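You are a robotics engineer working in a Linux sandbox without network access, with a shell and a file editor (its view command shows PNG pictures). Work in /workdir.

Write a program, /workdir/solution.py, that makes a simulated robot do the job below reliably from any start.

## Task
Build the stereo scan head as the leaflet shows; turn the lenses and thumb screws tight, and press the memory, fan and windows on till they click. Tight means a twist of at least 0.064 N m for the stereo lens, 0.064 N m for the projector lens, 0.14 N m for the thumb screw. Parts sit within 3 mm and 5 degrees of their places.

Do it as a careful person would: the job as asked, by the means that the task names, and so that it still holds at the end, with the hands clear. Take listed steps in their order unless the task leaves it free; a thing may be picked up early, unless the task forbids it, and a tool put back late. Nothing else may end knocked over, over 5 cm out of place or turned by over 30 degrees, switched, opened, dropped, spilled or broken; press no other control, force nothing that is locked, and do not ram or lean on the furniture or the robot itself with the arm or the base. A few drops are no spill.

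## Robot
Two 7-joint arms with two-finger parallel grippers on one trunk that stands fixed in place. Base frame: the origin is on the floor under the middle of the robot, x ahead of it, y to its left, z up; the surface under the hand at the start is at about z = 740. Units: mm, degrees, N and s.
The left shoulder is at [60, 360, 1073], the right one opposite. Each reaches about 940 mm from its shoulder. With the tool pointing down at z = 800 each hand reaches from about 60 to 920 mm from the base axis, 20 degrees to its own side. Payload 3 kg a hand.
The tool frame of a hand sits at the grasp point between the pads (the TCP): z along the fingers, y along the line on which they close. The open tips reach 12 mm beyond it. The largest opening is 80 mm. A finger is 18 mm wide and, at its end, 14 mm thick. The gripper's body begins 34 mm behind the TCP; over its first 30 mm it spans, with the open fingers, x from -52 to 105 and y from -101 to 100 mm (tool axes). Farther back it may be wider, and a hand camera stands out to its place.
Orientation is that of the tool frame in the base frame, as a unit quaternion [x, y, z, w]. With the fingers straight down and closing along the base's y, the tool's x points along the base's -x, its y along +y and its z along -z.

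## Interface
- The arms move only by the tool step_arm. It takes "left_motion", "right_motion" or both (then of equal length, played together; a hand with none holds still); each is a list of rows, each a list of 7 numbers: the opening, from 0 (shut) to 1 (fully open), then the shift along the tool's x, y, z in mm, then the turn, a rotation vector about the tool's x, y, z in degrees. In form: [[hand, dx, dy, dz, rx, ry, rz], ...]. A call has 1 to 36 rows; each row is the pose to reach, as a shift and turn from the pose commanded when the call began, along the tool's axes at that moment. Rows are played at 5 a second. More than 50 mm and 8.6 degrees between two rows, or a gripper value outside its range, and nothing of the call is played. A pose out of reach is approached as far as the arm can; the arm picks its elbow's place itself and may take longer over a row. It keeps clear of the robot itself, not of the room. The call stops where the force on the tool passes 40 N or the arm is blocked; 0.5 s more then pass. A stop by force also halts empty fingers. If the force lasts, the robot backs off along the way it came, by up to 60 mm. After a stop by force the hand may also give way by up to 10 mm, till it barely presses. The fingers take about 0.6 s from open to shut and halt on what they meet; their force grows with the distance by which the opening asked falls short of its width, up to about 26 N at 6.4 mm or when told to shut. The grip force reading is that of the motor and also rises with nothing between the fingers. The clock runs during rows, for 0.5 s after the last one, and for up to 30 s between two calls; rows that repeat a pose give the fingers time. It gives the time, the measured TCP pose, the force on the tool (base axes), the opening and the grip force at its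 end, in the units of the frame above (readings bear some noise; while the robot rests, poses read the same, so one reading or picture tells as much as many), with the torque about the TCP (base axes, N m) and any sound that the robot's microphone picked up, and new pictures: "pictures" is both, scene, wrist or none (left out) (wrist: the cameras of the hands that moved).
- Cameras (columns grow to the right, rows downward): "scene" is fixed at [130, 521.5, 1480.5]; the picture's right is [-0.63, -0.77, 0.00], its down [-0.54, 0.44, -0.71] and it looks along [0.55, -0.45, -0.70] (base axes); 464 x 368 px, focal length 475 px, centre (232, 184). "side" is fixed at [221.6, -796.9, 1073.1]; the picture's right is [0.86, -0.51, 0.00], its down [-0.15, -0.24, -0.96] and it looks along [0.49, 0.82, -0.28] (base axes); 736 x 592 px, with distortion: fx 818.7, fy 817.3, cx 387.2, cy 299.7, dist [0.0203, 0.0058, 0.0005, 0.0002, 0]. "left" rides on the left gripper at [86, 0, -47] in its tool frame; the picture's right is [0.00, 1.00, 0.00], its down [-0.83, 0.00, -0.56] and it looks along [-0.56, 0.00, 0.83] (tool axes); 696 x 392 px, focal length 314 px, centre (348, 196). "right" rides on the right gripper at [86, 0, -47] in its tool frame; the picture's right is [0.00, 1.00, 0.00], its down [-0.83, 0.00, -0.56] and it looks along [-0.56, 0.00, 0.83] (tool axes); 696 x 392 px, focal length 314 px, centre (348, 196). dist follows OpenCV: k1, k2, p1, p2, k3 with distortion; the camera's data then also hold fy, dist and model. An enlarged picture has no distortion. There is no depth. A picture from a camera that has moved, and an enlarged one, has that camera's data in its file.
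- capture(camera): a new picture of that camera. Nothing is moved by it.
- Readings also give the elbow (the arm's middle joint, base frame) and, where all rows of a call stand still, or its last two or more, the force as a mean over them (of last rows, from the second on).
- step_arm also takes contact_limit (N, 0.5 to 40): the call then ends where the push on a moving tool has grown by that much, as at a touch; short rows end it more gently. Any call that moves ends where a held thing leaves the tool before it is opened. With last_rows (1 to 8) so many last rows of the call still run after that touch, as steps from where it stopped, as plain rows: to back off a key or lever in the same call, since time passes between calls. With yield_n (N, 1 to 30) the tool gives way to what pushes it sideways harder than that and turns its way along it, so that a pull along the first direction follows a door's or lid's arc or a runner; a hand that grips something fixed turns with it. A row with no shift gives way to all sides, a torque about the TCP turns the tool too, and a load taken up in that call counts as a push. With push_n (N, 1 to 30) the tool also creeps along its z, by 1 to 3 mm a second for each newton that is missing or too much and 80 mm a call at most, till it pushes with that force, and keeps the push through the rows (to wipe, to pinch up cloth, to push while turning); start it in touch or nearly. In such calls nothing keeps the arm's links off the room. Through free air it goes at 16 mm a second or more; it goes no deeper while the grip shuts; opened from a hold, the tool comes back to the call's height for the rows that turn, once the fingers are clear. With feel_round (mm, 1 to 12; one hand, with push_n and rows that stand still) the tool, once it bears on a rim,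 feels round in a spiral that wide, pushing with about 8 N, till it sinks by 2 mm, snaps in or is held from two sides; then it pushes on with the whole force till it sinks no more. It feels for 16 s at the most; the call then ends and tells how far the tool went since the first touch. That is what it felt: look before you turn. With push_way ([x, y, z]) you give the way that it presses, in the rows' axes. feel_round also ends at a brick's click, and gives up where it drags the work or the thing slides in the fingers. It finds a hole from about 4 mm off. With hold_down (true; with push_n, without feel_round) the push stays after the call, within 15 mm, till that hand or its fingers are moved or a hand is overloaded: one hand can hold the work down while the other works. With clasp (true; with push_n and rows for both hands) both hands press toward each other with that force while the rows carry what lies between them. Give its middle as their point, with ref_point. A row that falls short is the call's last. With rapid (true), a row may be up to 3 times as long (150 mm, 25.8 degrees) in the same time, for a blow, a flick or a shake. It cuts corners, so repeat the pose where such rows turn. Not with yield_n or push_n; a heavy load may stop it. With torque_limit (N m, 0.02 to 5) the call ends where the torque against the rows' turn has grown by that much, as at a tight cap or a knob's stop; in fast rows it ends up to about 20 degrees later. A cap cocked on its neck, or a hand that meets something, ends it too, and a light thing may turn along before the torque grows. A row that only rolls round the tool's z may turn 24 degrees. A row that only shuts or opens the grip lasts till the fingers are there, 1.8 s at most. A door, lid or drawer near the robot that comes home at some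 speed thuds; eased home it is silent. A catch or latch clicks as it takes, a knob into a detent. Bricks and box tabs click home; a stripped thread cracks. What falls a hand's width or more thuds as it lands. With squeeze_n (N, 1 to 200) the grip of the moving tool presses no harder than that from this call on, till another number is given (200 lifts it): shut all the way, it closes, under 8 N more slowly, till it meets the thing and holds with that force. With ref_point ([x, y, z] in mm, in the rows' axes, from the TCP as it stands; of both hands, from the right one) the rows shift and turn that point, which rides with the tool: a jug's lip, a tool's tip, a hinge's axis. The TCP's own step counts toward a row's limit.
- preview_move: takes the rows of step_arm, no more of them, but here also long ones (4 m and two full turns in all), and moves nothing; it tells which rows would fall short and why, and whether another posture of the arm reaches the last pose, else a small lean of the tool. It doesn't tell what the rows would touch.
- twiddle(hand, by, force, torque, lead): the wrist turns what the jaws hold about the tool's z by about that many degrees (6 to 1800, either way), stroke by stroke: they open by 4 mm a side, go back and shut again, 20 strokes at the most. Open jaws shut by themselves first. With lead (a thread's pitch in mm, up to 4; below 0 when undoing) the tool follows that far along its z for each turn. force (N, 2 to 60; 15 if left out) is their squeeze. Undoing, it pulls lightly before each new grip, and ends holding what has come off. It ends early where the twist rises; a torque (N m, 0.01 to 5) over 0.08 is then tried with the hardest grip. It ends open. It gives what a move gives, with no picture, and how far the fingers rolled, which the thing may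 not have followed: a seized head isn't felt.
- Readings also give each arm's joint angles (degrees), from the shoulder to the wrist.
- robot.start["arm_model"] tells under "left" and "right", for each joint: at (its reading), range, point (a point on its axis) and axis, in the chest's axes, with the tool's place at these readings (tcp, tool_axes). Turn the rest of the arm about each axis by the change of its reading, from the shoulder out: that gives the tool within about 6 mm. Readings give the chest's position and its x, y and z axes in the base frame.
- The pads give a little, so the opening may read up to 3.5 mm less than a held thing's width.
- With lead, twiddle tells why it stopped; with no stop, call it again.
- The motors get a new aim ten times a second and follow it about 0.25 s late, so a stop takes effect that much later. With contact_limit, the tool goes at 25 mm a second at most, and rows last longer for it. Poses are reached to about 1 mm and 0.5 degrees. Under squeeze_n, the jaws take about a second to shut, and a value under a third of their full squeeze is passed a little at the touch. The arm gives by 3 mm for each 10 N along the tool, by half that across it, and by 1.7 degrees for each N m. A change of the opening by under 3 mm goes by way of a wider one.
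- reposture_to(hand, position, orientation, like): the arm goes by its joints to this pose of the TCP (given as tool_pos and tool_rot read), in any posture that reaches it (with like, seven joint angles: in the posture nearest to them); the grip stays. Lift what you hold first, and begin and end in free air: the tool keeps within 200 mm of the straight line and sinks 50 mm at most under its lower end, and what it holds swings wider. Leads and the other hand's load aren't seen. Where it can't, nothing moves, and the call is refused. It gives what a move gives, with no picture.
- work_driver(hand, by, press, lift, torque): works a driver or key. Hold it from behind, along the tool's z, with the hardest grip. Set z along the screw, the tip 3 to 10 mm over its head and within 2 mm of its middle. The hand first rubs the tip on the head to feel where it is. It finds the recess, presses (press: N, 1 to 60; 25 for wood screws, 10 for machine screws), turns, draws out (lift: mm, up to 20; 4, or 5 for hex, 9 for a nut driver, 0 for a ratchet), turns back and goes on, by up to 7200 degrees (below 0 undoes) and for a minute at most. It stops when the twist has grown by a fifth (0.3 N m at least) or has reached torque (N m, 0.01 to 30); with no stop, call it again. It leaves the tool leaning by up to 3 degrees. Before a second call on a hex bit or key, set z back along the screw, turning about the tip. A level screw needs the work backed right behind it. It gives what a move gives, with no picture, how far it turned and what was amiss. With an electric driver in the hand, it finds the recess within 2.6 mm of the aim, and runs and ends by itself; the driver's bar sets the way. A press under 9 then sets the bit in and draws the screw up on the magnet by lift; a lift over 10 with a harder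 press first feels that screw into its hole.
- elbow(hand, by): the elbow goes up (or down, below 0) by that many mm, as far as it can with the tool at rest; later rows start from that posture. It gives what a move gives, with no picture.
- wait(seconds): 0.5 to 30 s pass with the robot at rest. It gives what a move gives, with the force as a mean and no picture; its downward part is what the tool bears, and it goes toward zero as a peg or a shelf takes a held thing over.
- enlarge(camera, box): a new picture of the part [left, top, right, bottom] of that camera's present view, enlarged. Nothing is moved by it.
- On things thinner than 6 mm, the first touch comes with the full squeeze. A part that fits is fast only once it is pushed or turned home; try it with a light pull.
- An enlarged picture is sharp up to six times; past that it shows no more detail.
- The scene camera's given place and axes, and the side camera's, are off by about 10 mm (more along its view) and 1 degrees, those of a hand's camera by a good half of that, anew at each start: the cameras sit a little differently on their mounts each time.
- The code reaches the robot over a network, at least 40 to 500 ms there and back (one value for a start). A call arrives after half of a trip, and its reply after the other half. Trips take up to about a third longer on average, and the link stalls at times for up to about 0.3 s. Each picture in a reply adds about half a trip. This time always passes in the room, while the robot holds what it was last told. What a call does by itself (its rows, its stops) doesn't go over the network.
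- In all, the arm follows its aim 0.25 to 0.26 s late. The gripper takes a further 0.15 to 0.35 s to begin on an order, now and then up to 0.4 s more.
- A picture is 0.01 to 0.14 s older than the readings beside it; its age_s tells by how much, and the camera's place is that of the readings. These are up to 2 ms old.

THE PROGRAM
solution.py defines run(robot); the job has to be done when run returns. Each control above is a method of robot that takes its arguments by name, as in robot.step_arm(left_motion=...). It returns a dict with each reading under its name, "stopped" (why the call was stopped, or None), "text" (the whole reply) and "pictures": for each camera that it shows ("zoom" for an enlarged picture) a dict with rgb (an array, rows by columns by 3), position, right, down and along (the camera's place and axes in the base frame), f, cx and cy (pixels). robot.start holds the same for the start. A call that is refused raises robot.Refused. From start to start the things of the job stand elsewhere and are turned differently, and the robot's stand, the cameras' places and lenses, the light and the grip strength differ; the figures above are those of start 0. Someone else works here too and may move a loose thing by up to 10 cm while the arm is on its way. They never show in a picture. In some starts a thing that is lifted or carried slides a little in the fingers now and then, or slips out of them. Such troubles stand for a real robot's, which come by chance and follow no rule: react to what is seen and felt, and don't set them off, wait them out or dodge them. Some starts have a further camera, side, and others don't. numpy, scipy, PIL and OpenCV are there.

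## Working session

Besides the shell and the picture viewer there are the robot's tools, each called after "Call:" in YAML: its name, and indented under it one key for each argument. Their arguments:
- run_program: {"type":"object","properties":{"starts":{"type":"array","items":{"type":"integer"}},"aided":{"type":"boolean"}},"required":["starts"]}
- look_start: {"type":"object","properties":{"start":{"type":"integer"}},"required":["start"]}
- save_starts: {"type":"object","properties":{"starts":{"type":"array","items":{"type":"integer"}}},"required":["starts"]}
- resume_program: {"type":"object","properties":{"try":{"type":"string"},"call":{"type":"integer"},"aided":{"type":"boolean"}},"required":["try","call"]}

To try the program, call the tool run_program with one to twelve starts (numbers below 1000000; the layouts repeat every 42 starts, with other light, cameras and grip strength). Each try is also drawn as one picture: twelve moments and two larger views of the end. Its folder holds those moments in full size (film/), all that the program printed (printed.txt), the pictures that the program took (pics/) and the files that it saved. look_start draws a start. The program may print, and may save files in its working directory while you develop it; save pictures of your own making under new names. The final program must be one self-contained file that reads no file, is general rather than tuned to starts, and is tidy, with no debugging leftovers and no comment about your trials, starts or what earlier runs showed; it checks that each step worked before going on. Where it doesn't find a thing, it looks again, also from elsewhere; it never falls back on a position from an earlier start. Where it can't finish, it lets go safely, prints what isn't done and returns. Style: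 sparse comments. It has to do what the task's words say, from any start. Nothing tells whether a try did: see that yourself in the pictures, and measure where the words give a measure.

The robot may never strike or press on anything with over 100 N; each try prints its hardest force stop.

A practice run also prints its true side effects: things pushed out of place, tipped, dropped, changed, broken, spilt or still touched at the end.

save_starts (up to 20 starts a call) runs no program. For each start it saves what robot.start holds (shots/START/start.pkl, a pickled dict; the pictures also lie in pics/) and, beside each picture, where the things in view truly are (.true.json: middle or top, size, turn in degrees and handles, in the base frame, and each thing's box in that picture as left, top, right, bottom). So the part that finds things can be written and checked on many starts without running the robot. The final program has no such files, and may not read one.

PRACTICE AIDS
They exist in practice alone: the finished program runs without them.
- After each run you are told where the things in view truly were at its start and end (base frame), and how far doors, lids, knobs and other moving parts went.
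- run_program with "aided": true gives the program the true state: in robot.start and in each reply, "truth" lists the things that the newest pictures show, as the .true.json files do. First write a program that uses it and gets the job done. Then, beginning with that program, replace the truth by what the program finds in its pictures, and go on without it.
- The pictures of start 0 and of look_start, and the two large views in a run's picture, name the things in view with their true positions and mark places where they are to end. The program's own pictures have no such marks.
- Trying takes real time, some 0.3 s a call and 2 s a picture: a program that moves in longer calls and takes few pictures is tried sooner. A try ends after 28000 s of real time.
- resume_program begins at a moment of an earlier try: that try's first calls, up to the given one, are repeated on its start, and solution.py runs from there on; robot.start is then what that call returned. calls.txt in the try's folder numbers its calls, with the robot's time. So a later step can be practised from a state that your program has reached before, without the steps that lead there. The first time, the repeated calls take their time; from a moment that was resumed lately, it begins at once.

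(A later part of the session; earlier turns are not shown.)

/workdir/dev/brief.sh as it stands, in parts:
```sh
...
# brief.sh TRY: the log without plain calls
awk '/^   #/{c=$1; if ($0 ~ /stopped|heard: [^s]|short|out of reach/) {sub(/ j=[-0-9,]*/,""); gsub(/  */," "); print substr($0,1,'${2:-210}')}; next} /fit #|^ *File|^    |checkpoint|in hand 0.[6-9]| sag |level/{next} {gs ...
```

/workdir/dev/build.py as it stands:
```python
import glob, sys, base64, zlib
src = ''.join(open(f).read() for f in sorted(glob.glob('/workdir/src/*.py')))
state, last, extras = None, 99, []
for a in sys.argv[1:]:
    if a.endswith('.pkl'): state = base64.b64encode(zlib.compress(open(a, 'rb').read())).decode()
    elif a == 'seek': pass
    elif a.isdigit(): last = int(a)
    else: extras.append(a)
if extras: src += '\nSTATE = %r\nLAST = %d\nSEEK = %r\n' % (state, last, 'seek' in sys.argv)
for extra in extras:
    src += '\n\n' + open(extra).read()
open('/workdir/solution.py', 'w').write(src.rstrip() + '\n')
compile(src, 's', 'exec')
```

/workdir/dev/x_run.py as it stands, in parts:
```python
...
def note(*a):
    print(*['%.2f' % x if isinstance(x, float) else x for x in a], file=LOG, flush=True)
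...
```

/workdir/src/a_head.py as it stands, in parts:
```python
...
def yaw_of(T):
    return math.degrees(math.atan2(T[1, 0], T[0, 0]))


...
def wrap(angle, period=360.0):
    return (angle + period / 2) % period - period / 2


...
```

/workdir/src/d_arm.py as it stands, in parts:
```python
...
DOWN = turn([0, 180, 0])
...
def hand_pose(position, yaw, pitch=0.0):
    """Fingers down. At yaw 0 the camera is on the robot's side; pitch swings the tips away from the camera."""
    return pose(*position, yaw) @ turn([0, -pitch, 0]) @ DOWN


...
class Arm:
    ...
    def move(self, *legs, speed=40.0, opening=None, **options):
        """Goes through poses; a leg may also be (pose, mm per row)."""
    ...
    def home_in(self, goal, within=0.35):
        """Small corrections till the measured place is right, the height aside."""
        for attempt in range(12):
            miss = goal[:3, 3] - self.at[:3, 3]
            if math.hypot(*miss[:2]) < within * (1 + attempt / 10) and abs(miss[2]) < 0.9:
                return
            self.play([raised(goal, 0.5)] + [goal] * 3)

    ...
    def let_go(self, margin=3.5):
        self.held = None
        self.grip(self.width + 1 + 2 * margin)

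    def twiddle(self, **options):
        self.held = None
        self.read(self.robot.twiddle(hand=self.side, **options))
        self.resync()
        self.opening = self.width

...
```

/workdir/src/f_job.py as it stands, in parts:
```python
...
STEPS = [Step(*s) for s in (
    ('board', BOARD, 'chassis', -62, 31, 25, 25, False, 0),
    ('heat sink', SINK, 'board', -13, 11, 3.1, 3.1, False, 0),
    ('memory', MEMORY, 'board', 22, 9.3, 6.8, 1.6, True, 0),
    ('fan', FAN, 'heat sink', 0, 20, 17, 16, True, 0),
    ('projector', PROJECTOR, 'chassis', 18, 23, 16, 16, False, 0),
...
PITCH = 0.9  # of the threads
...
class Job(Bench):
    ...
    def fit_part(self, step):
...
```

```bash
cd /workdir && ls runs/029_start19/film; grep -n "twiddle" runs/029_start1[0-8]/log.txt | sed -E 's/j=[-0-9,]* //; s/\{.by.: ([-0-9.]*)[^}]*\}/by \1/; s/runs.029_start//; s/log.txt:[0-9]*: *//' | cut -c1-200 | head -130
```

```text
00_0s.png
01_25s.png
02_51s.png
03_113s.png
04_145s.png
05_183s.png
06_221s.png
07_281s.png
08_348s.png
09_436s.png
10_579s.png
11_718s.png
10/#289 twiddle r  by 360 t=747 p=[665.7  10.7 816. ] F=[ 0.6  0.2 -0.6] w=47.0 fingers rolled: 360.0 | strokes: 4
10/#291 twiddle r  by 720 t=811 p=[666.   10.8 814.6] F=[-0.8 -0.1 -0.8] w=46.8 fingers rolled: 701.0 | strokes: 7 | stopped: the twist at the wrist rose to the torque asked for
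10/#309 twiddle l  by 360 t=883 p=[661.  154.5 820. ] F=[-0.5  0.1  0.3] w=45.6 fingers rolled: 360.0 | strokes: 4
10/#310 twiddle l  by 720 t=945 p=[659.9 155.  818.9] F=[ 0.1 -0.4 -0.5] w=45.2 fingers rolled: 711.0 | strokes: 7 | stopped: the twist at the wrist rose to the torque asked for
10/#326 twiddle r  by 360 t=1011 p=[669.  -96.8 818.2] F=[-0.1 -0.2  0.6] w=45.3 fingers rolled: 360.0 | strokes: 4
10/#327 twiddle r  by 720 t=1074 p=[668.8 -97.4 817.5] F=[0.4 0.3 0.6] w=45.2 fingers rolled: 503.0 | strokes: 8
10/#330 twiddle r  by 720 t=1085 p=[668.2 -97.  818.3] F=[-0.4  0.2  0.3] w=45.2 stops so far: 1, the hardest at 40 N | stopped: the force on the tool passed its limit at 40 N (the readings are from a
10/#443 twiddle l  by 360 t=1353 p=[658.7 198.6 849.6] F=[-0.2  0.4  0.2] w=33.0 stops so far: 1, the hardest at 40 N | fingers rolled: 360.0 | strokes: 3
10/#444 twiddle l  by 720 t=1404 p=[658.5 198.7 847.7] F=[0.5 0.1 0. ] w=33.0 stops so far: 1, the hardest at 40 N | fingers rolled: 720.0 | strokes: 5
10/#446 twiddle l  by 720 t=1456 p=[658.  199.  847.9] F=[0.7 0.1 0.6] w=33.0 stops so far: 1, the hardest at 40 N | fingers rolled: 720.0 | strokes: 5
10/#448 twiddle l  by 720 t=1513 p=[657.4 199.7 848.6] F=[ 0.2 -0.2 -0.2] w=33.7 stops so far: 1, the hardest at 40 N | fingers rolled: 720.0 | strokes: 5
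10/#450 twiddle l  by 720 t=1572 p=[657.3 199.8 849.5] F=[ 0.4 -0.4  0.9] w=33.7 stops so far: 1, the hardest at 40 N | fingers rolled: 720.0 | strokes: 5
10/#452 twiddle l  by 720 t=1611 p=[658.1 198.1 846.3] F=[0.3 0.  0.8] w=33.4 stops so far: 1, the hardest at 40 N | fingers rolled: 206.0 | strokes: 4 | stopped: the twist at the wrist rose to the to
10/#476 twiddle l  by 360 t=1689 p=[ 672.7 -140.6  850.2] F=[ 0.3  0.  -0.5] w=33.0 stops so far: 1, the hardest at 40 N | fingers rolled: 360.0 | strokes: 4
10/#477 twiddle l  by 720 t=1740 p=[ 672.7 -140.7  848.7] F=[-0.2 -0.1 -0.4] w=33.0 stops so far: 1, the hardest at 40 N | fingers rolled: 720.0 | strokes: 6
10/#478 twiddle l  by 720 t=1792 p=[ 672.6 -141.6  847.6] F=[ 0.  -0.5 -0.1] w=33.0 stops so far: 1, the hardest at 40 N | fingers rolled: 720.0 | strokes: 6
10/#480 twiddle l  by 720 t=1849 p=[ 672.7 -140.9  848.4] F=[-1.6 -0.3 -0.3] w=33.1 stops so far: 1, the hardest at 40 N | fingers rolled: 720.0 | strokes: 6
10/#483 twiddle l  by 720 t=1912 p=[ 672.4 -141.   848.3] F=[-0.6 -0.2  0.2] w=33.8 stops so far: 1, the hardest at 40 N | fingers rolled: 720.0 | strokes: 6
10/#486 twiddle l  by 720 t=1974 p=[ 672.5 -141.3  848.8] F=[-0.4  0.6  0.3] w=32.7 stops so far: 1, the hardest at 40 N | fingers rolled: 720.0 | strokes: 6
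10/#488 twiddle l  by 720 t=2035 p=[ 671.5 -140.8  848.7] F=[ 0.7 -0.1  0.1] w=32.7 stops so far: 1, the hardest at 40 N | fingers rolled: 720.0 | strokes: 6
10/#492 twiddle l  by 720 t=2091 p=[ 671.9 -141.8  848.3] F=[0.3 0.7 0.3] w=33.3 stops so far: 1, the hardest at 40 N | fingers rolled: 540.0 | strokes: 6 | stopped: the twist at the wrist rose to the
11/#214 twiddle r  by 360 t=425 p=[680.5 -36.2 814.5] F=[-0.1 -0.1 -0.4] w=46.0 fingers rolled: 360.0 | strokes: 3
11/#216 twiddle r  by 720 t=500 p=[680.6 -37.  813.9] F=[-0.6 -0.6 -0.6] w=46.0 fingers rolled: 711.0 | strokes: 7 | stopped: the twist at the wrist rose to the torque asked for
11/#248 twiddle l  by 360 t=583 p=[710.1 103.9 819. ] F=[ 0.4  0.4 -0.1] w=45.5 fingers rolled: 360.0 | strokes: 4
11/#252 twiddle l  by 720 t=652 p=[708.9 104.6 818.8] F=[ 0.3  0.8 -0.4] w=45.4 fingers rolled: 701.0 | strokes: 7 | stopped: the twist at the wrist rose to the torque asked for
11/#269 twiddle r  by 360 t=713 p=[ 657.4 -140.1  818.8] F=[0.5 0.6 0.5] w=45.1 fingers rolled: 360.0 | strokes: 4
11/#270 twiddle r  by 720 t=778 p=[ 657.9 -140.7  819.3] F=[-0.9 -0.3 -0.5] w=44.9 fingers rolled: 710.0 | strokes: 7 | stopped: the twist at the wrist rose to the torque asked for
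11/#377 twiddle l  by 360 t=1014 p=[714.1 150.  850.2] F=[-0.3  0.2 -0.5] w=33.2 fingers rolled: 360.0 | strokes: 4
11/#380 twiddle l  by 720 t=1069 p=[714.6 149.  849.1] F=[-0.3  0.  -0.3] w=33.2 fingers rolled: 720.0 | strokes: 6
11/#381 twiddle l  by 720 t=1120 p=[714.2 149.6 848. ] F=[0.5 0.  0.4] w=33.2 fingers rolled: 720.0 | strokes: 6
11/#383 twiddle l  by 720 t=1178 p=[713.5 149.6 848.5] F=[ 0.5 -0.2  0.4] w=33.9 fingers rolled: 720.0 | strokes: 6
11/#386 twiddle l  by 720 t=1240 p=[714.1 149.3 849.1] F=[-0.2 -0.1  1.7] w=34.0 fingers rolled: 720.0 | strokes: 6
11/#388 twiddle l  by 720 t=1270 p=[713.8 149.9 845.9] F=[-0.5 -0.3  0.9] w=33.9 fingers rolled: 186.0 | strokes: 4 | stopped: the twist at the wrist rose to the torque asked for
11/#413 twiddle r  by 360 t=1339 p=[ 649.6 -184.1  847.8] F=[-0.3  0.   0. ] w=32.9 fingers rolled: 360.0 | strokes: 3
11/#416 twiddle r  by 720 t=1393 p=[ 649.4 -185.2  847.6] F=[ 0.9 -0.2  0.2] w=32.9 fingers rolled: 720.0 | strokes: 5
11/#419 twiddle r  by 720 t=1448 p=[ 649.2 -185.   846. ] F=[ 0.5  0.8 -0.2] w=32.9 fingers rolled: 720.0 | strokes: 5
11/#422 twiddle r  by 720 t=1506 p=[ 649.5 -184.7  845.4] F=[0.4 0.1 0.5] w=33.7 fingers rolled: 441.0 | strokes: 6 | stopped: the twist at the wrist rose to the torque asked for
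12/#219 twiddle r  by 360 t=500 p=[678.1 -31.  814. ] F=[ 0.2  0.1 -0.1] w=47.6 fingers rolled: 360.0 | strokes: 4
12/#220 twiddle r  by 720 t=562 p=[678.5 -31.1 813.6] F=[-0.6 -0.4  0.2] w=47.6 fingers rolled: 710.0 | strokes: 7 | stopped: the twist at the wrist rose to the torque asked for
12/#241 twiddle r  by 360 t=629 p=[644.5 107.3 819.3] F=[-0.6  0.2  0.1] w=45.2 fingers rolled: 360.0 | strokes: 4
12/#242 twiddle r  by 720 t=691 p=[644.1 107.8 817.9] F=[0.  0.3 1.7] w=45.0 fingers rolled: 701.0 | strokes: 7 | stopped: the twist at the wrist rose to the torque asked for
12/#260 twiddle r  by 360 t=744 p=[ 704.  -135.8  818.3] F=[-0.2  0.9 -0.9] w=44.7 fingers rolled: 360.0 | strokes: 3
12/#262 twiddle r  by 720 t=807 p=[ 704.7 -134.9  819.5] F=[ 0.7  0.  -0.6] w=45.1 fingers rolled: 672.0 | strokes: 6 | stopped: the twist at the wrist rose to the torque asked for
12/#351 twiddle l  by 360 t=1026 p=[633.3 151.2 850.7] F=[ 0.6 -0.1  0.4] w=32.9 fingers rolled: 360.0 | strokes: 3
12/#352 twiddle l  by 720 t=1075 p=[632.4 151.8 849.6] F=[-0.5  0.8  0.2] w=32.9 fingers rolled: 720.0 | strokes: 5
12/#355 twiddle l  by 720 t=1128 p=[631.7 152.4 849.1] F=[-0.3  0.7  0.3] w=33.7 fingers rolled: 720.0 | strokes: 5
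12/#357 twiddle l  by 720 t=1178 p=[631.7 151.5 848.4] F=[-0.9  0.2 -0.4] w=33.2 fingers rolled: 455.0 | strokes: 5 | stopped: the twist at the wrist rose to the torque asked for
12/#381 twiddle r  by 360 t=1260 p=[ 715.4 -178.3  847.7] F=[-0.5  0.2 -0.6] w=33.0 fingers rolled: 360.0 | strokes: 4
12/#383 twiddle r  by 720 t=1312 p=[ 715.3 -178.4  846.5] F=[0.4 0.7 0. ] w=33.0 fingers rolled: 720.0 | strokes: 6
12/#384 twiddle r  by 720 t=1363 p=[ 715.1 -178.6  845.8] F=[-0.2  0.1  0.1] w=33.0 fingers rolled: 720.0 | strokes: 6
12/#385 twiddle r  by 720 t=1403 p=[ 715.4 -178.3  845. ] F=[ 0.  -0.4  0.5] w=33.5 fingers rolled: 463.0 | strokes: 5 | stopped: the twist at the wrist rose to the torque asked for
13/#309 twiddle r  by 360 t=729 p=[660.    0.6 814.1] F=[-0.4  0.7  0.7] w=46.9 fingers rolled: 360.0 | strokes: 4
13/#311 twiddle r  by 720 t=792 p=[659.9   0.8 813.9] F=[-0.1  0.7  0. ] w=46.9 fingers rolled: 701.0 | strokes: 7 | stopped: the twist at the wrist rose to the torque asked for
13/#327 twiddle r  by 360 t=850 p=[661.7 143.5 818. ] F=[-0.5 -0.3 -0.7] w=45.5 fingers rolled: 360.0 | strokes: 4
13/#328 twiddle r  by 720 t=911 p=[661.6 144.4 816.9] F=[-0.5 -0.5 -0.2] w=45.3 fingers rolled: 693.0 | strokes: 7 | stopped: the twist at the wrist rose to the torque asked for
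13/#345 twiddle r  by 360 t=961 p=[ 658.1 -106.4  818.7] F=[-0.1 -0.6 -0.4] w=45.3 fingers rolled: 360.0 | strokes: 3
13/#346 twiddle r  by 720 t=1022 p=[ 658.7 -107.   819.2] F=[-0.9 -0.5 -0.9] w=45.1 fingers rolled: 679.0 | strokes: 6 | stopped: the twist at the wrist rose to the torque asked for
13/#435 twiddle l  by 360 t=1239 p=[661.5 189.2 850.4] F=[0.3 0.3 0.6] w=33.0 fingers rolled: 360.0 | strokes: 3
13/#436 twiddle l  by 720 t=1288 p=[661.6 188.5 848.8] F=[ 0.  -0.1  0.5] w=33.0 fingers rolled: 720.0 | strokes: 5
13/#437 twiddle l  by 720 t=1338 p=[661.  188.4 848.3] F=[0.1 0.3 0.6] w=34.2 fingers rolled: 720.0 | strokes: 5
13/#440 twiddle l  by 720 t=1387 p=[660.1 188.5 849.4] F=[ 0.3 -0.3  0.4] w=33.4 fingers rolled: 379.0 | strokes: 5 | stopped: it turns too hard, or the strokes slip, at about 0.22 N m
13/#468 twiddle r  by 360 t=1464 p=[ 657.3 -151.3  848.3] F=[-1.  -0.3 -0.2] w=32.9 fingers rolled: 360.0 | strokes: 3
13/#471 twiddle r  by 720 t=1516 p=[ 657.1 -151.1  847.5] F=[-0.3 -0.2  0.2] w=32.9 fingers rolled: 720.0 | strokes: 5
13/#473 twiddle r  by 720 t=1567 p=[ 657.  -151.8  844.1] F=[-0.5 -0.4  0.3] w=32.9 fingers rolled: 720.0 | strokes: 5
13/#475 twiddle r  by 720 t=1616 p=[ 656.8 -151.4  844.8] F=[-0.3 -0.2 -0.3] w=33.9 fingers rolled: 507.0 | strokes: 5 | stopped: the twist at the wrist rose to the torque asked for
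14/#253 twiddle l  by 360 t=562 p=[709.6 -38.7 815.3] F=[-0.2 -0.7 -0.4] w=47.4 fingers rolled: 360.0 | strokes: 4
14/#254 twiddle l  by 720 t=624 p=[709.6 -38.3 814.7] F=[-0.3 -0.4  0.1] w=47.1 fingers rolled: 701.0 | strokes: 7 | stopped: the twist at the wrist rose to the torque asked for
14/#277 twiddle l  by 360 t=688 p=[706.7 104.4 819.5] F=[ 0.1 -1.1  0.4] w=44.9 fingers rolled: 360.0 | strokes: 4
14/#278 twiddle l  by 720 t=751 p=[705.4 103.7 818.7] F=[-0.1  0.4  0.7] w=45.2 fingers rolled: 701.0 | strokes: 7 | stopped: the twist at the wrist rose to the torque asked for
14/#296 twiddle r  by 360 t=813 p=[ 712.1 -146.   820.5] F=[ 0.8 -0.1 -0.1] w=44.9 fingers rolled: 360.0 | strokes: 4
14/#299 twiddle r  by 720 t=878 p=[ 712.6 -146.3  819.7] F=[-0.1  0.4  0.8] w=44.9 fingers rolled: 701.0 | strokes: 7 | stopped: the twist at the wrist rose to the torque asked for
14/#397 twiddle l  by 360 t=1099 p=[704.3 149.3 850. ] F=[-1.2  0.5  0.3] w=32.9 fingers rolled: 360.0 | strokes: 4
14/#398 twiddle l  by 720 t=1150 p=[704.2 148.9 849.1] F=[ 0.8  0.2 -0.3] w=32.9 fingers rolled: 720.0 | strokes: 6
14/#399 twiddle l  by 720 t=1201 p=[703.7 149.8 848.6] F=[-0.3 -0.4 -0.2] w=33.8 fingers rolled: 720.0 | strokes: 6
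14/#401 twiddle l  by 720 t=1241 p=[703.5 149.5 846.8] F=[-0.7  0.6  0. ] w=33.3 fingers rolled: 396.0 | strokes: 5 | stopped: the twist at the wrist rose to the torque asked for
14/#427 twiddle r  by 360 t=1322 p=[ 713.5 -190.9  847.6] F=[ 0.  -0.3 -0.5] w=33.0 fingers rolled: 360.0 | strokes: 4
14/#429 twiddle r  by 720 t=1374 p=[ 713.6 -190.6  846.2] F=[ 0.5 -0.4  0. ] w=33.0 fingers rolled: 720.0 | strokes: 6
14/#432 twiddle r  by 720 t=1428 p=[ 712.8 -191.9  845.9] F=[-0.6  0.  -0.8] w=33.0 fingers rolled: 720.0 | strokes: 6
14/#433 twiddle r  by 720 t=1466 p=[ 712.8 -191.   845.4] F=[ 0.2 -0.1  0.5] w=33.7 fingers rolled: 380.0 | strokes: 5 | stopped: the twist at the wrist rose to the torque asked for
15/#262 twiddle r  by 360 t=595 p=[708.3 -29.9 813.8] F=[-0.2 -0.2  0.7] w=47.1 fingers rolled: 360.0 | strokes: 4
15/#264 twiddle r  by 720 t=659 p=[709.  -29.3 813.8] F=[-0.1 -0.1  0.2] w=47.1 fingers rolled: 711.0 | strokes: 7 | stopped: the twist at the wrist rose to the torque asked for
15/#286 twiddle l  by 360 t=731 p=[700.  113.1 819.2] F=[-0.1  0.3  0. ] w=45.1 fingers rolled: 360.0 | strokes: 4
15/#288 twiddle l  by 720 t=796 p=[699.5 113.8 817.2] F=[-0.3 -0.2  1.1] w=45.1 fingers rolled: 701.0 | strokes: 7 | stopped: the twist at the wrist rose to the torque asked for
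15/#309 twiddle r  by 360 t=865 p=[ 715.2 -136.8  819. ] F=[ 0.2  0.9 -0.1] w=45.4 fingers rolled: 360.0 | strokes: 4
15/#311 twiddle r  by 720 t=929 p=[ 716.1 -136.6  817.6] F=[0.3 0.1 0.2] w=45.4 fingers rolled: 710.0 | strokes: 7 | stopped: the twist at the wrist rose to the torque asked for
16/#228 twiddle r  by 360 t=485 p=[690.3 -30.3 815.7] F=[-0.2 -0.3 -0.2] w=47.6 fingers rolled: 360.0 | strokes: 4
16/#230 twiddle r  by 720 t=548 p=[690.6 -30.  815.6] F=[ 0.   0.1 -1.2] w=47.5 fingers rolled: 701.0 | strokes: 7 | stopped: the twist at the wrist rose to the torque asked for
16/#248 twiddle r  by 360 t=609 p=[696.9 111.6 819.1] F=[-0.2 -0.3 -0.1] w=45.4 fingers rolled: 360.0 | strokes: 4
16/#251 twiddle r  by 720 t=674 p=[696.8 110.7 819.4] F=[-0.2  0.3 -1.1] w=45.4 fingers rolled: 693.0 | strokes: 7 | stopped: the twist at the wrist rose to the torque asked for
16/#277 twiddle r  by 360 t=736 p=[ 683.3 -139.   818.8] F=[-0.2 -0.2  0.4] w=44.9 fingers rolled: 360.0 | strokes: 3
16/#278 twiddle r  by 720 t=798 p=[ 684.2 -138.8  818.2] F=[-0.2 -0.2  0.5] w=45.0 fingers rolled: 672.0 | strokes: 6 | stopped: the twist at the wrist rose to the torque asked for
16/#381 twiddle l  by 360 t=1047 p=[699.6 155.7 850.4] F=[ 0.8 -0.1  0.2] w=33.0 fingers rolled: 360.0 | strokes: 4
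16/#383 twiddle l  by 720 t=1099 p=[698.9 156.2 850.8] F=[ 0.3  1.  -1.6] w=32.9 fingers rolled: 720.0 | strokes: 6
16/#385 twiddle l  by 720 t=1151 p=[698.9 156.6 848.7] F=[-0.2 -0.3  0. ] w=33.8 fingers rolled: 720.0 | strokes: 6
16/#386 twiddle l  by 720 t=1205 p=[698.1 156.9 849.3] F=[-0.2 -0.3 -0.1] w=33.1 fingers rolled: 720.0 | strokes: 6
16/#389 twiddle l  by 720 t=1267 p=[698.  156.2 848.9] F=[-0.3 -0.2  0.1] w=33.1 fingers rolled: 720.0 | strokes: 6
16/#391 twiddle l  by 720 t=1327 p=[697.8 156.2 850. ] F=[ 0.1 -0.7  0.4] w=34.1 fingers rolled: 720.0 | strokes: 6
16/#393 twiddle l  by 720 t=1389 p=[697.5 156.8 849.3] F=[-0.1 -0.5 -0.2] w=34.1 fingers rolled: 720.0 | strokes: 7
16/#395 twiddle l  by 720 t=1445 p=[697.4 156.8 849.9] F=[-0.5 -0.2  0. ] w=34.1 fingers rolled: 720.0 | strokes: 6
16/#397 twiddle l  by 720 t=1499 p=[697.  157.1 850.5] F=[-1.   0.1  0.9] w=33.7 fingers rolled: 720.0 | strokes: 6
16/#401 twiddle l  by 720 t=1532 p=[697.9 157.5 849. ] F=[-0.2  0.3  0.3] w=33.2 fingers rolled: 208.0 | strokes: 4 | stopped: the twist at the wrist rose to the torque asked for
16/#428 twiddle r  by 360 t=1612 p=[ 682.2 -182.9  848. ] F=[-0.3 -0.6 -0.5] w=33.0 fingers rolled: 360.0 | strokes: 4
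16/#433 twiddle r  by 720 t=1668 p=[ 682.  -183.8  846.1] F=[ 0.7 -0.3 -0.1] w=33.0 fingers rolled: 720.0 | strokes: 6
16/#434 twiddle r  by 720 t=1718 p=[ 681.7 -183.5  845. ] F=[ 0.2  0.1 -0.3] w=33.0 fingers rolled: 720.0 | strokes: 6
16/#435 twiddle r  by 720 t=1756 p=[ 681.9 -183.7  843.9] F=[ 0.3 -0.8  1.1] w=33.6 fingers rolled: 402.0 | strokes: 5 | stopped: the twist at the wrist rose to the torque asked for
17/#212 twiddle r  by 360 t=441 p=[666.  -28.1 814.8] F=[-0.4 -0.3 -0.3] w=45.9 fingers rolled: 360.0 | strokes: 4
17/#213 twiddle r  by 720 t=504 p=[665.6 -28.5 813.1] F=[-0.9 -0.3 -0.1] w=45.9 fingers rolled: 711.0 | strokes: 7 | stopped: the twist at the wrist rose to the torque asked for
17/#233 twiddle l  by 360 t=568 p=[652.5 114.2 818.9] F=[ 0.1 -0.4  0.2] w=45.0 fingers rolled: 360.0 | strokes: 4
17/#234 twiddle l  by 720 t=631 p=[651.9 113.6 818. ] F=[-0.3 -0.5  0.2] w=45.0 fingers rolled: 711.0 | strokes: 7 | stopped: the twist at the wrist rose to the torque asked for
17/#258 twiddle r  by 360 t=701 p=[ 675.5 -135.6  819.2] F=[0.5 0.4 0. ] w=45.6 fingers rolled: 360.0 | strokes: 4
17/#259 twiddle r  by 720 t=764 p=[ 677.6 -135.5  818.8] F=[-0.2 -0.6 -0.3] w=45.5 fingers rolled: 711.0 | strokes: 7 | stopped: the twist at the wrist rose to the torque asked for
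17/#351 twiddle l  by 360 t=970 p=[647.5 158.5 850.4] F=[0.3 0.  0.1] w=33.3 fingers rolled: 360.0 | strokes: 4
17/#353 twiddle l  by 720 t=1023 p=[647.5 158.6 850.1] F=[-1.1 -0.3 -0.6] w=32.7 fingers rolled: 720.0 | strokes: 6
17/#355 twiddle l  by 720 t=1077 p=[646.9 158.5 848.4] F=[ 0.1 -0.1 -0.1] w=32.7 fingers rolled: 720.0 | strokes: 6
17/#357 twiddle l  by 720 t=1116 p=[646.4 157.8 848.9] F=[-0.1  0.3  0.6] w=32.2 fingers rolled: 379.0 | strokes: 5 | stopped: the twist at the wrist rose to the torque asked for
17/#381 twiddle r  by 360 t=1183 p=[ 682.9 -179.6  848.5] F=[1.2 0.5 0.5] w=33.1 fingers rolled: 360.0 | strokes: 3
17/#383 twiddle r  by 720 t=1235 p=[ 682.6 -179.3  847.7] F=[0.4 1.5 0.3] w=34.3 fingers rolled: 720.0 | strokes: 5
17/#385 twiddle r  by 720 t=1287 p=[ 682.4 -180.   845.9] F=[0.3 0.5 0.2] w=32.9 fingers rolled: 720.0 | strokes: 5
17/#387 twiddle r  by 720 t=1337 p=[ 682.3 -180.   844.5] F=[ 0.   0.3 -0.1] w=33.7 fingers rolled: 426.0 | strokes: 5 | stopped: it turns too hard, or the strokes slip, at about 0.21 N m
18/#303 twiddle r  by 360 t=615 p=[646.7 -28.4 814.7] F=[0.1 0.1 0.7] w=46.3 fingers rolled: 360.0 | strokes: 4
18/#306 twiddle r  by 720 t=670 p=[646.3 -28.2 815.1] F=[ 0.   0.3 -0.1] w=45.8 fingers rolled: 720.0 | strokes: 6
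18/#309 twiddle r  by 720 t=687 p=[647.1 -28.8 814.5] F=[1.1 1.1 0.2] w=46.5 fingers rolled: 2.0 | strokes: 2 | stopped: the twist at the wrist rose to the torque asked for
18/#330 twiddle r  by 360 t=750 p=[685.4 109.1 819.3] F=[ 0.3 -0.8  0.1] w=44.7 fingers rolled: 360.0 | strokes: 4
18/#332 twiddle r  by 720 t=812 p=[686.1 108.3 818.5] F=[0.3 0.5 0. ] w=45.0 fingers rolled: 701.0 | strokes: 7 | stopped: the twist at the wrist rose to the torque asked for
18/#357 twiddle r  by 360 t=872 p=[ 616.6 -131.6  819.2] F=[0.2 1.5 0. ] w=45.4 fingers rolled: 360.0 | strokes: 3
18/#359 twiddle r  by 720 t=935 p=[ 617.8 -131.8  819. ] F=[ 1.1  0.2 -0.4] w=44.9 fingers rolled: 672.0 | strokes: 6 | stopped: the twist at the wrist rose to the torque asked for
18/#448 twiddle l  by 360 t=1139 p=[698.4 152.3 850.6] F=[-0.1 -0.3 -0.4] w=33.0 fingers rolled: 360.0 | strokes: 4
18/#449 twiddle l  by 720 t=1189 p=[698.4 152.3 849.7] F=[ 0.1  0.9 -0.1] w=34.2 fingers rolled: 720.0 | strokes: 6
18/#450 twiddle l  by 720 t=1240 p=[698.2 152.1 848.7] F=[-0.5  0.4 -0.4] w=33.9 fingers rolled: 720.0 | strokes: 6
18/#451 twiddle l  by 720 t=1290 p=[697.8 151.6 848.7] F=[ 0.1  0.5 -0.1] w=33.3 fingers rolled: 549.0 | strokes: 6 | stopped: the twist at the wrist rose to the torque asked for
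```

View /workdir/runs/029_start19/film.png

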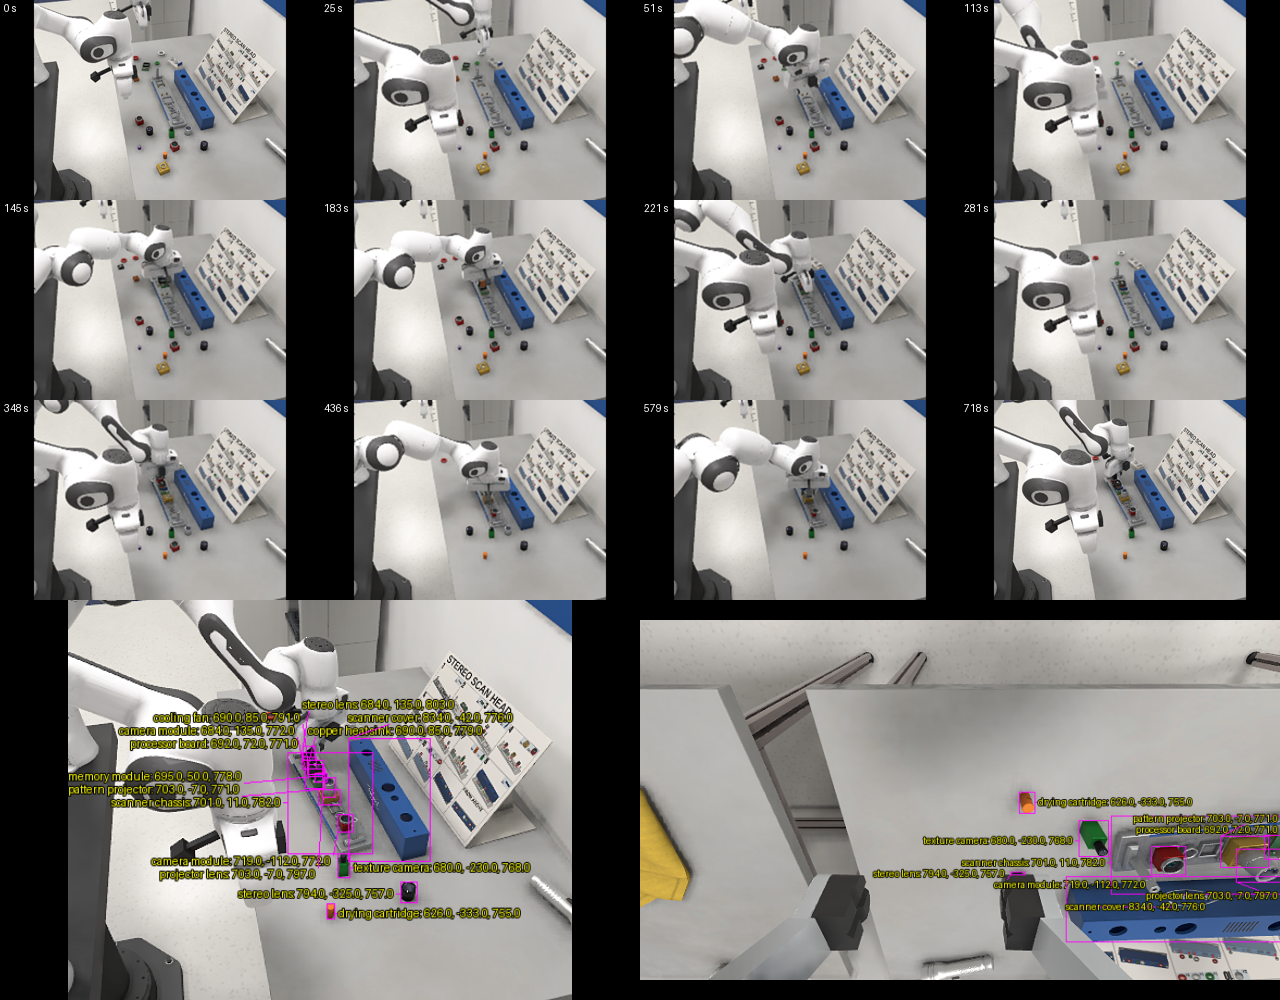

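```bash
cd /workdir && ls runs/029_start19/ck_*; cat > dev/e_tw.py <<'E'
def experiment(job):
    def tighten(arm, step, place):
        arm.let_go()
        yaw = yaw_of(place)
        yaw += 180 * round(wrap(yaw_of(arm.aim @ DOWN) - yaw) / 180)
        start = hand_pose(arm.at[:3, 3], yaw + 60)
        for by in (120, 110, 100, 90, 60, 120, 120, 120, 120, 120, 120, 120):
            arm.move(start); arm.home_in(start, 0.6)
            arm.twiddle(by=by, force=15, torque=1.6 * step.twist, lead=PITCH)
            note('TW', by, wrap(yaw_of(arm.at @ DOWN) - yaw), arm.at[:3, 3] - start[:3, 3], arm.reply[arm.side + '_wrist_torque'], repr(arm.reply['stopped']))
            if arm.reply['stopped']: break
        note(arm.reply['text'])
        return arm
    job.tighten = tighten
    job.fit_part(STEPS[9])
E
python3 dev/build.py dev/x_run.py dev/e_tw.py runs/029_start19/ck_262.pkl
```

```text
runs/029_start19/ck_036.pkl
runs/029_start19/ck_075.pkl
runs/029_start19/ck_093.pkl
runs/029_start19/ck_122.pkl
runs/029_start19/ck_144.pkl
runs/029_start19/ck_165.pkl
runs/029_start19/ck_195.pkl
runs/029_start19/ck_214.pkl
runs/029_start19/ck_233.pkl
runs/029_start19/ck_262.pkl
```

Call:
resume_program:
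  try: "029_start19"
  call: 262

```text
start 19: the program ran to its end; ended at 768 s after 52 calls; force stops 0; side effects: none; picture: runs/030_start19/film.png
truly, at the start (base frame, mm): scanner chassis middle [718.0, 2.0, 782.0], turned -87.0 degrees; processor board middle [672.0, 311.0, 746.0], turned -109.0 degrees; copper heat sink middle [596.0, 201.0, 750.0], turned -81.0 degrees; camera module middle [559.0, -118.0, 756.0], turned -76.0 degrees; camera module middle [676.0, -298.0, 756.0], turned -75.0 degrees; pattern projector middle [605.0, -388.0, 755.0], turned -79.0 degrees; stripe slide middle [533.0, -264.0, 748.0], turned -112.0 degrees; texture camera middle [680.0, -230.0, 768.0], turned -92.0 degrees; drying cartridge middle [626.0, -333.0, 755.0], turned -127.0 degrees; scanner cover middle [834.0, -42.0, 776.0], turned -86.0 degrees; cooling fan middle [530.0, 336.0, 746.0], turned -82.0 degrees; memory module middle [857.0, 248.0, 770.0], turned -69.0 degrees; stereo lens middle [591.0, -193.0, 757.0], turned -91.0 degrees; stereo lens middle [794.0, -325.0, 757.0], turned -111.0 degrees; projector lens middle [755.0, -229.0, 757.0], turned -92.0 degrees; thumb screw middle [830.0, 319.0, 758.0], turned -69.0 degrees
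truly, at the end (base frame, mm): scanner chassis middle [718.0, 2.0, 782.0], turned -87.0 degrees; processor board middle [714.0, 64.0, 771.0], turned -87.0 degrees; copper heat sink middle [713.0, 77.0, 779.0], turned -87.0 degrees; camera module middle [711.0, 127.0, 772.0], turned -86.0 degrees; camera module middle [724.0, -123.0, 772.0], turned -87.0 degrees; pattern projector middle [718.0, -16.0, 771.0], turned -87.0 degrees; stripe slide middle [718.0, -16.0, 787.0], turned -77.0 degrees; texture camera middle [680.0, -230.0, 768.0], turned -92.0 degrees; drying cartridge middle [626.0, -333.0, 755.0], turned -127.0 degrees; scanner cover middle [834.0, -42.0, 776.0], turned -86.0 degrees; cooling fan middle [713.0, 77.0, 791.0], turned -87.0 degrees; memory module middle [715.0, 42.0, 778.0], turned -88.0 degrees; stereo lens middle [711.0, 127.0, 801.0], turned -87.0 degrees; stereo lens middle [794.0, -325.0, 757.0], turned -111.0 degrees; projector lens middle [718.0, -16.0, 797.0], turned -74.0 degrees; thumb screw middle [830.0, 320.0, 758.0], turned -69.0 degrees
```

```bash
cd /workdir && grep -A1 "twiddle" runs/030_start19/log.txt | grep -v "^--" | cut -c1-220; tail -32 runs/030_start19/log.txt | cut -c1-200
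```

```text
   #285 twiddle l  {'by': 120, 'force': 15, 'torque': 0.1024, 'lead': 0.9} t=629 j=4,46,19,92,-19,46,-117 p=[711.5 126.8 819.7] F=[-0.6 -0.1 -0.5] w=45.3 fingers rolled: 120.0 | strokes: 2
TW 120 -60.40 [ 0.8 -1.2 -0.4] [0.01, -0.03, 0.0] None
   #288 twiddle l  {'by': 110, 'force': 15, 'torque': 0.1024, 'lead': 0.9} t=643 j=2,46,21,92,-21,46,-105 p=[711.5 127.7 820.3] F=[ 0.3  0.6 -0.1] w=45.2 fingers rolled: 110.0 | strokes: 2
TW 110 -49.63 [ 0.8 -0.3  0.2] [0.03, -0.01, 0.03] None
   #292 twiddle l  {'by': 100, 'force': 15, 'torque': 0.1024, 'lead': 0.9} t=658 j=2,46,21,92,-21,46,-95 p=[711.3 127.2 820.2] F=[-0.8  0.1 -0.6] w=45.3 fingers rolled: 100.0 | strokes: 2
TW 100 -40.30 [ 0.6 -0.8  0.1] [-0.01, -0.02, -0.01] None
   #294 twiddle l  {'by': 90, 'force': 15, 'torque': 0.1024, 'lead': 0.9} t=670 j=3,46,20,91,-20,46,-86 p=[711.9 127.  819.8] F=[ 0.7 -0.9  0.7] w=45.1 fingers rolled: 90.0 | strokes: 2
TW 90 -29.83 [ 1.2 -1.  -0.3] [0.01, 0.0, -0.02] None
   #296 twiddle l  {'by': 60, 'force': 15, 'torque': 0.1024, 'lead': 0.9} t=680 j=7,44,15,93,-15,44,-59 p=[710.5 128.6 819.3] F=[-1.3  0.4  0.5] w=45.1 fingers rolled: 60.0 | strokes: 1
TW 60 0.15 [-0.2  0.6 -0.8] [-0.01, -0.03, -0.03] None
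   #299 twiddle l  {'by': 120, 'force': 15, 'torque': 0.1024, 'lead': 0.9} t=693 j=-2,47,26,91,-26,48,-112 p=[712.1 126.1 819.8] F=[-0.3 -0.5 -0.3] w=45.3 fingers rolled: 120.0 | strokes: 2
TW 120 -59.93 [ 1.4 -1.9 -0.3] [-0.05, 0.01, -0.02] None
   #301 twiddle l  {'by': 120, 'force': 15, 'torque': 0.1024, 'lead': 0.9} t=706 j=-3,47,26,92,-26,47,-113 p=[711.3 127.5 820.9] F=[0.4 0.5 0. ] w=45.3 fingers rolled: 120.0 | strokes: 2
TW 120 -59.93 [ 0.6 -0.5  0.8] [-0.01, 0.01, -0.03] None
   #303 twiddle l  {'by': 120, 'force': 15, 'torque': 0.1024, 'lead': 0.9} t=719 j=-2,47,26,92,-26,47,-112 p=[712.  128.8 819.5] F=[-0.4  0.3  0.1] w=45.3 fingers rolled: 120.0 | strokes: 2
TW 120 -59.82 [ 1.3  0.8 -0.6] [0.0, -0.03, 0.0] None
   #305 twiddle l  {'by': 120, 'force': 15, 'torque': 0.1024, 'lead': 0.9} t=731 j=-2,48,26,91,-26,48,-112 p=[712.2 127.2 819.5] F=[ 0.4 -0.3  0.3] w=45.0 fingers rolled: 120.0 | strokes: 2
TW 120 -60.18 [ 1.5 -0.8 -0.6] [-0.01, 0.0, -0.03] None
   #310 twiddle l  {'by': 120, 'force': 15, 'torque': 0.1024, 'lead': 0.9} t=748 j=-3,48,27,91,-27,48,-112 p=[711.8 128.  819.9] F=[ 0.  -0.3 -0.5] w=45.3 fingers rolled: 120.0 | strokes: 2
TW 120 -60.18 [ 1.1  0.  -0.2] [0.01, -0.02, -0.01] None
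   #312 twiddle l  {'by': 120, 'force': 15, 'torque': 0.1024, 'lead': 0.9} t=766 j=14,44,7,93,-7,44,-15 p=[709.9 127.9 820.1] F=[-0.6  0.3  0.4] w=45.1 fingers rolled: 2.0 | strokes: 2 | stopped: the twist at the wrist r
TW 120 48.76 [-0.8 -0.1  0. ] [0.02, -0.01, -0.03] 'the twist at the wrist rose to the torque asked for'
   #310 twiddle l  {'by': 120, 'force': 15, 'torque': 0.1024, 'lead': 0.9} t=748 j=-3,48,27,91,-27,48,-112 p=[711.8 128.  819.9] F=[ 0.  -0.3 -0.5] w=45.3 fingers rolled: 120.0 | strokes: 2
TW 120 -60.18 [ 1.1  0.  -0.2] [0.01, -0.02, -0.01] None
   #311 step_arm l 18  t=753 j=15,43,5,93,-5,44,-4 p=[710.2 127.8 820.1] F=[ 0.  -0.7 -0.4] w=45.3 
   #312 twiddle l  {'by': 120, 'force': 15, 'torque': 0.1024, 'lead': 0.9} t=766 j=14,44,7,93,-7,44,-15 p=[709.9 127.9 820.1] F=[-0.6  0.3  0.4] w=45.1 fingers rolled: 2.0 | strokes: 2 | stopped: the 
TW 120 48.76 [-0.8 -0.1  0. ] [0.02, -0.01, -0.03] 'the twist at the wrist rose to the torque asked for'
clock: 766.0
left_tool_pos: [709.9, 127.9, 820.1]
left_tool_rot: [0.326, 0.945, -0.002, 0.002]
left_wrist_force: [-0.6, 0.3, 0.4]
left_mean force: [-0.12, 0.01, 0.0]
left_wrist_torque: [0.02, -0.01, -0.03]
left_width: 45.1
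left_gripper_force: 0.1
left_joint angles: [13.5, 43.5, 7.1, 93.0, -6.8, 43.8, -14.6]
left_elbow: [326.3, 285.5, 1247.7]
right_tool_pos: [498.0, -432.7, 1049.4]
right_tool_rot: [-0.02, 1.0, -0.009, -0.008]
right_wrist_force: [-0.8, 1.1, 0.3]
right_mean force: [0.06, -0.05, -0.08]
right_wrist_torque: [0.03, -0.04, -0.02]
right_width: 46.4
right_gripper_force: 0.0
right_joint angles: [-2.9, -16.1, -5.9, 139.3, -3.3, 57.5, -9.1]
right_elbow: [54.0, -367.7, 1398.7]
chest position: [-0.2, -0.2, 1073.1]
chest axes: [[1.0, 0.0, 0.0], [0.0, 1.0, 0.0], [0.0, 0.0, 1.0]]
fingers rolled: 2.0
strokes: 2
stopped: the twist at the wrist rose to the torque asked for
   #313 step_arm l 7  t=768 j=13,39,8,93,-6,48,-15 p=[711.1 128.9 864.1] F=[ 0.  -1.5 -0.7] w=45.1 
      fit #314 ['LENS'] moved [ 0.48  0.51 -0.  ] [ 0. -0.  0.] support 0.87 0.95
   left [-0.02 -0.33] 0 0.87
```

```bash
cd /workdir; sed -n '/checkpoint texture camera/,$p' runs/029_start15/log.txt | cut -c1-260 | grep -v "^ *File\|^    [a-z]"; sed -n '/checkpoint board/,/checkpoint heat sink/p' runs/029_start15/log.txt | grep -v "^   #" | cut -c1-200
```

```text
== checkpoint texture camera call 350
   #351 step_arm r 18  t=1008 j=31,46,6,72,-5,63,34 p=[671.   75.9 924.7] F=[-0.2 -0.2 -0.7] w=80.1 
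   #353 step_arm r 8  t=1011 j=19,31,4,98,-3,52,21 p=[ 683.4 -103.7  924.9] F=[ 0.  -0.1 -1.4] w=80.1 
      fit #354 ['CHASSIS'] moved [0.13 0.88 0.  ] [0.   0.   0.26] support 0.60 0.65
relocate 0.60 [0.13 0.88] 0.26
cover / cover relay left 5.68 [-64.55  -1.11  70.91] (array([-34.16, -10.68,   0.  ]), 93.60039155400439) 8 59.60 None
   #355 step_arm r 11  t=1018 j=-0,-18,-9,145,-4,53,-7 p=[ 479.1 -429.7 1029.2] F=[0.7 0.5 0. ] w=80.1 
   #356 step_arm l 28  t=1025 j=14,67,10,52,30,44,91 p=[846.6  33.3 852.8] F=[-0.9 -0.8  0.9] w=76.2 
      fit #357 ['COVER'] moved [ 0.49 -0.34 -0.  ] [-0.   -0.   -0.15] support 0.88 0.30
   #358 step_arm l 10 {'contact_limit': 8} t=1028 j=14,75,10,43,29,45,91 p=[851.5  32.9 810.3] F=[ 0.5  0.4 -0.6] w=76.2 
   #359 step_arm l 4  t=1030 j=14,76,10,43,29,45,91 p=[852.3  33.5 810.5] F=[-0.2  0.9 -0.1] w=76.2 
   #360 step_arm l 3  t=1032 j=14,75,10,43,29,45,91 p=[851.5  34.5 810.6] F=[-0.2 -0.4 -0.3] w=59.9 
   #361 step_arm l 13 {'contact_limit': 12} t=1036 j=18,66,11,61,32,34,91 p=[802.  -25.8 812. ] F=[-0.3 -0.4 -2.8] w=59.9 
   #362 step_arm l 10 {'push_n': 3} t=1039 j=18,66,11,61,32,35,91 p=[802.3 -25.8 810.6] F=[-1.1 -0.3  2.4] w=59.9 
   #363 step_arm l 4 {'push_n': 1} t=1041 j=18,66,11,61,32,35,91 p=[802.2 -25.8 810.6] F=[ 0.2 -0.2  1.4] w=59.9 
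   #364 step_arm l 3  t=1042 j=18,66,11,61,32,35,91 p=[802.1 -25.8 810.4] F=[ 0.1  0.1 -0.4] w=70.7 
   #365 step_arm l 6  t=1044 j=18,61,11,65,32,35,92 p=[797.5 -26.  844.7] F=[-0.4  0.8  0.8] w=70.7 
cover / cover final right 0.85 [ 0. -0. 71.] (array([0., 0., 0.]), 96.11046671157146) 7 58 None
   #366 step_arm l 21  t=1050 j=-8,-19,-1,145,-1,53,-8 p=[ 478.   429.1 1030.1] F=[-0.9  0.4  0.1] w=70.7 
   #367 step_arm r 24  t=1053 j=18,63,6,26,-6,91,-74 p=[ 803.5  -96.4 1030.2] F=[-0.7  2.   0.3] w=72.0 right hand out of reach, approached as far as the arm can: row 13 (row 13: the arm is stretched; short by 9.0 mm and 2.0 degrees)
   #368 step_arm r 14  t=1057 j=2,-19,-12,145,-5,54,-6 p=[ 479.2 -429.7 1029.3] F=[-0.6 -0.5  0.2] w=72.0 
   #369 step_arm r 24  t=1061 j=18,63,4,26,-4,92,-75 p=[ 803.1  -95.6 1029.4] F=[-0.4 -0.1 -0.1] w=72.0 right hand out of reach, approached as far as the arm can: row 13 (row 13: the arm is stretched; short by 8.0 mm and 2.0 degrees)
   #370 step_arm r 14  t=1065 j=4,-19,-13,145,-5,54,-5 p=[ 479.5 -430.  1031.4] F=[ 0.1 -0.6 -0.1] w=72.0 
Traceback (most recent call last):
<run_path>.Trouble: the way is blocked

== checkpoint board call 52
heat sink / heat sink final left 3.63 [-0.   0.  25.5] (array([-0.,  0.,  0.]), -74.48834999802787) 7 28 None
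      fit #54 ['SINK'] moved [ 0.1  -0.32 -0.  ] [-0.    0.   -1.61] support 0.01 1.00
LOST the heat sink is not where it was
== checkpoint seek call 56
   place heat sink 0.55 [516.63 302.11 748.  ]
   sighting heat sink 0.78 0.91 [516.47 302.35 739.63] 0.73
   picture s068 accepted
heat sink / heat sink final left 4.00 [-0.   0.  25.5] (array([-0.,  0.,  0.]), 12.231637854753124) 7 28 None
      fit #71 ['SINK'] moved [ 0.25 -0.19 -0.  ] [ 0.   -0.   -0.44] support 0.81 1.00
      fit #74 ['SINK'] moved [-0.37 -0.49 -0.18] [-0.16 -0.03  0.11] support 0.76 0.73
   in hand 0.76
      fit #77 ['SINK'] moved [ 0.01  0.03 -0.15] [-0.  0. -0.] support 0.77 0.73
   sag 0.15 0.77
      fit #78 ['BOARD'] moved [-0.28  0.14 -0.  ] [-0.   -0.   -0.04] support 0.84 0.63
   level [0.07 0.36 0.4 ] [ 0.24 -0.09  0.07]
      fit #87 ['SINK'] moved [-0.26 -0.14  0.  ] [ 0.   -0.   -0.03] support 0.79 0.77
   left [-0.2  -0.45] 0.04 0.79
== checkpoint heat sink call 87
```

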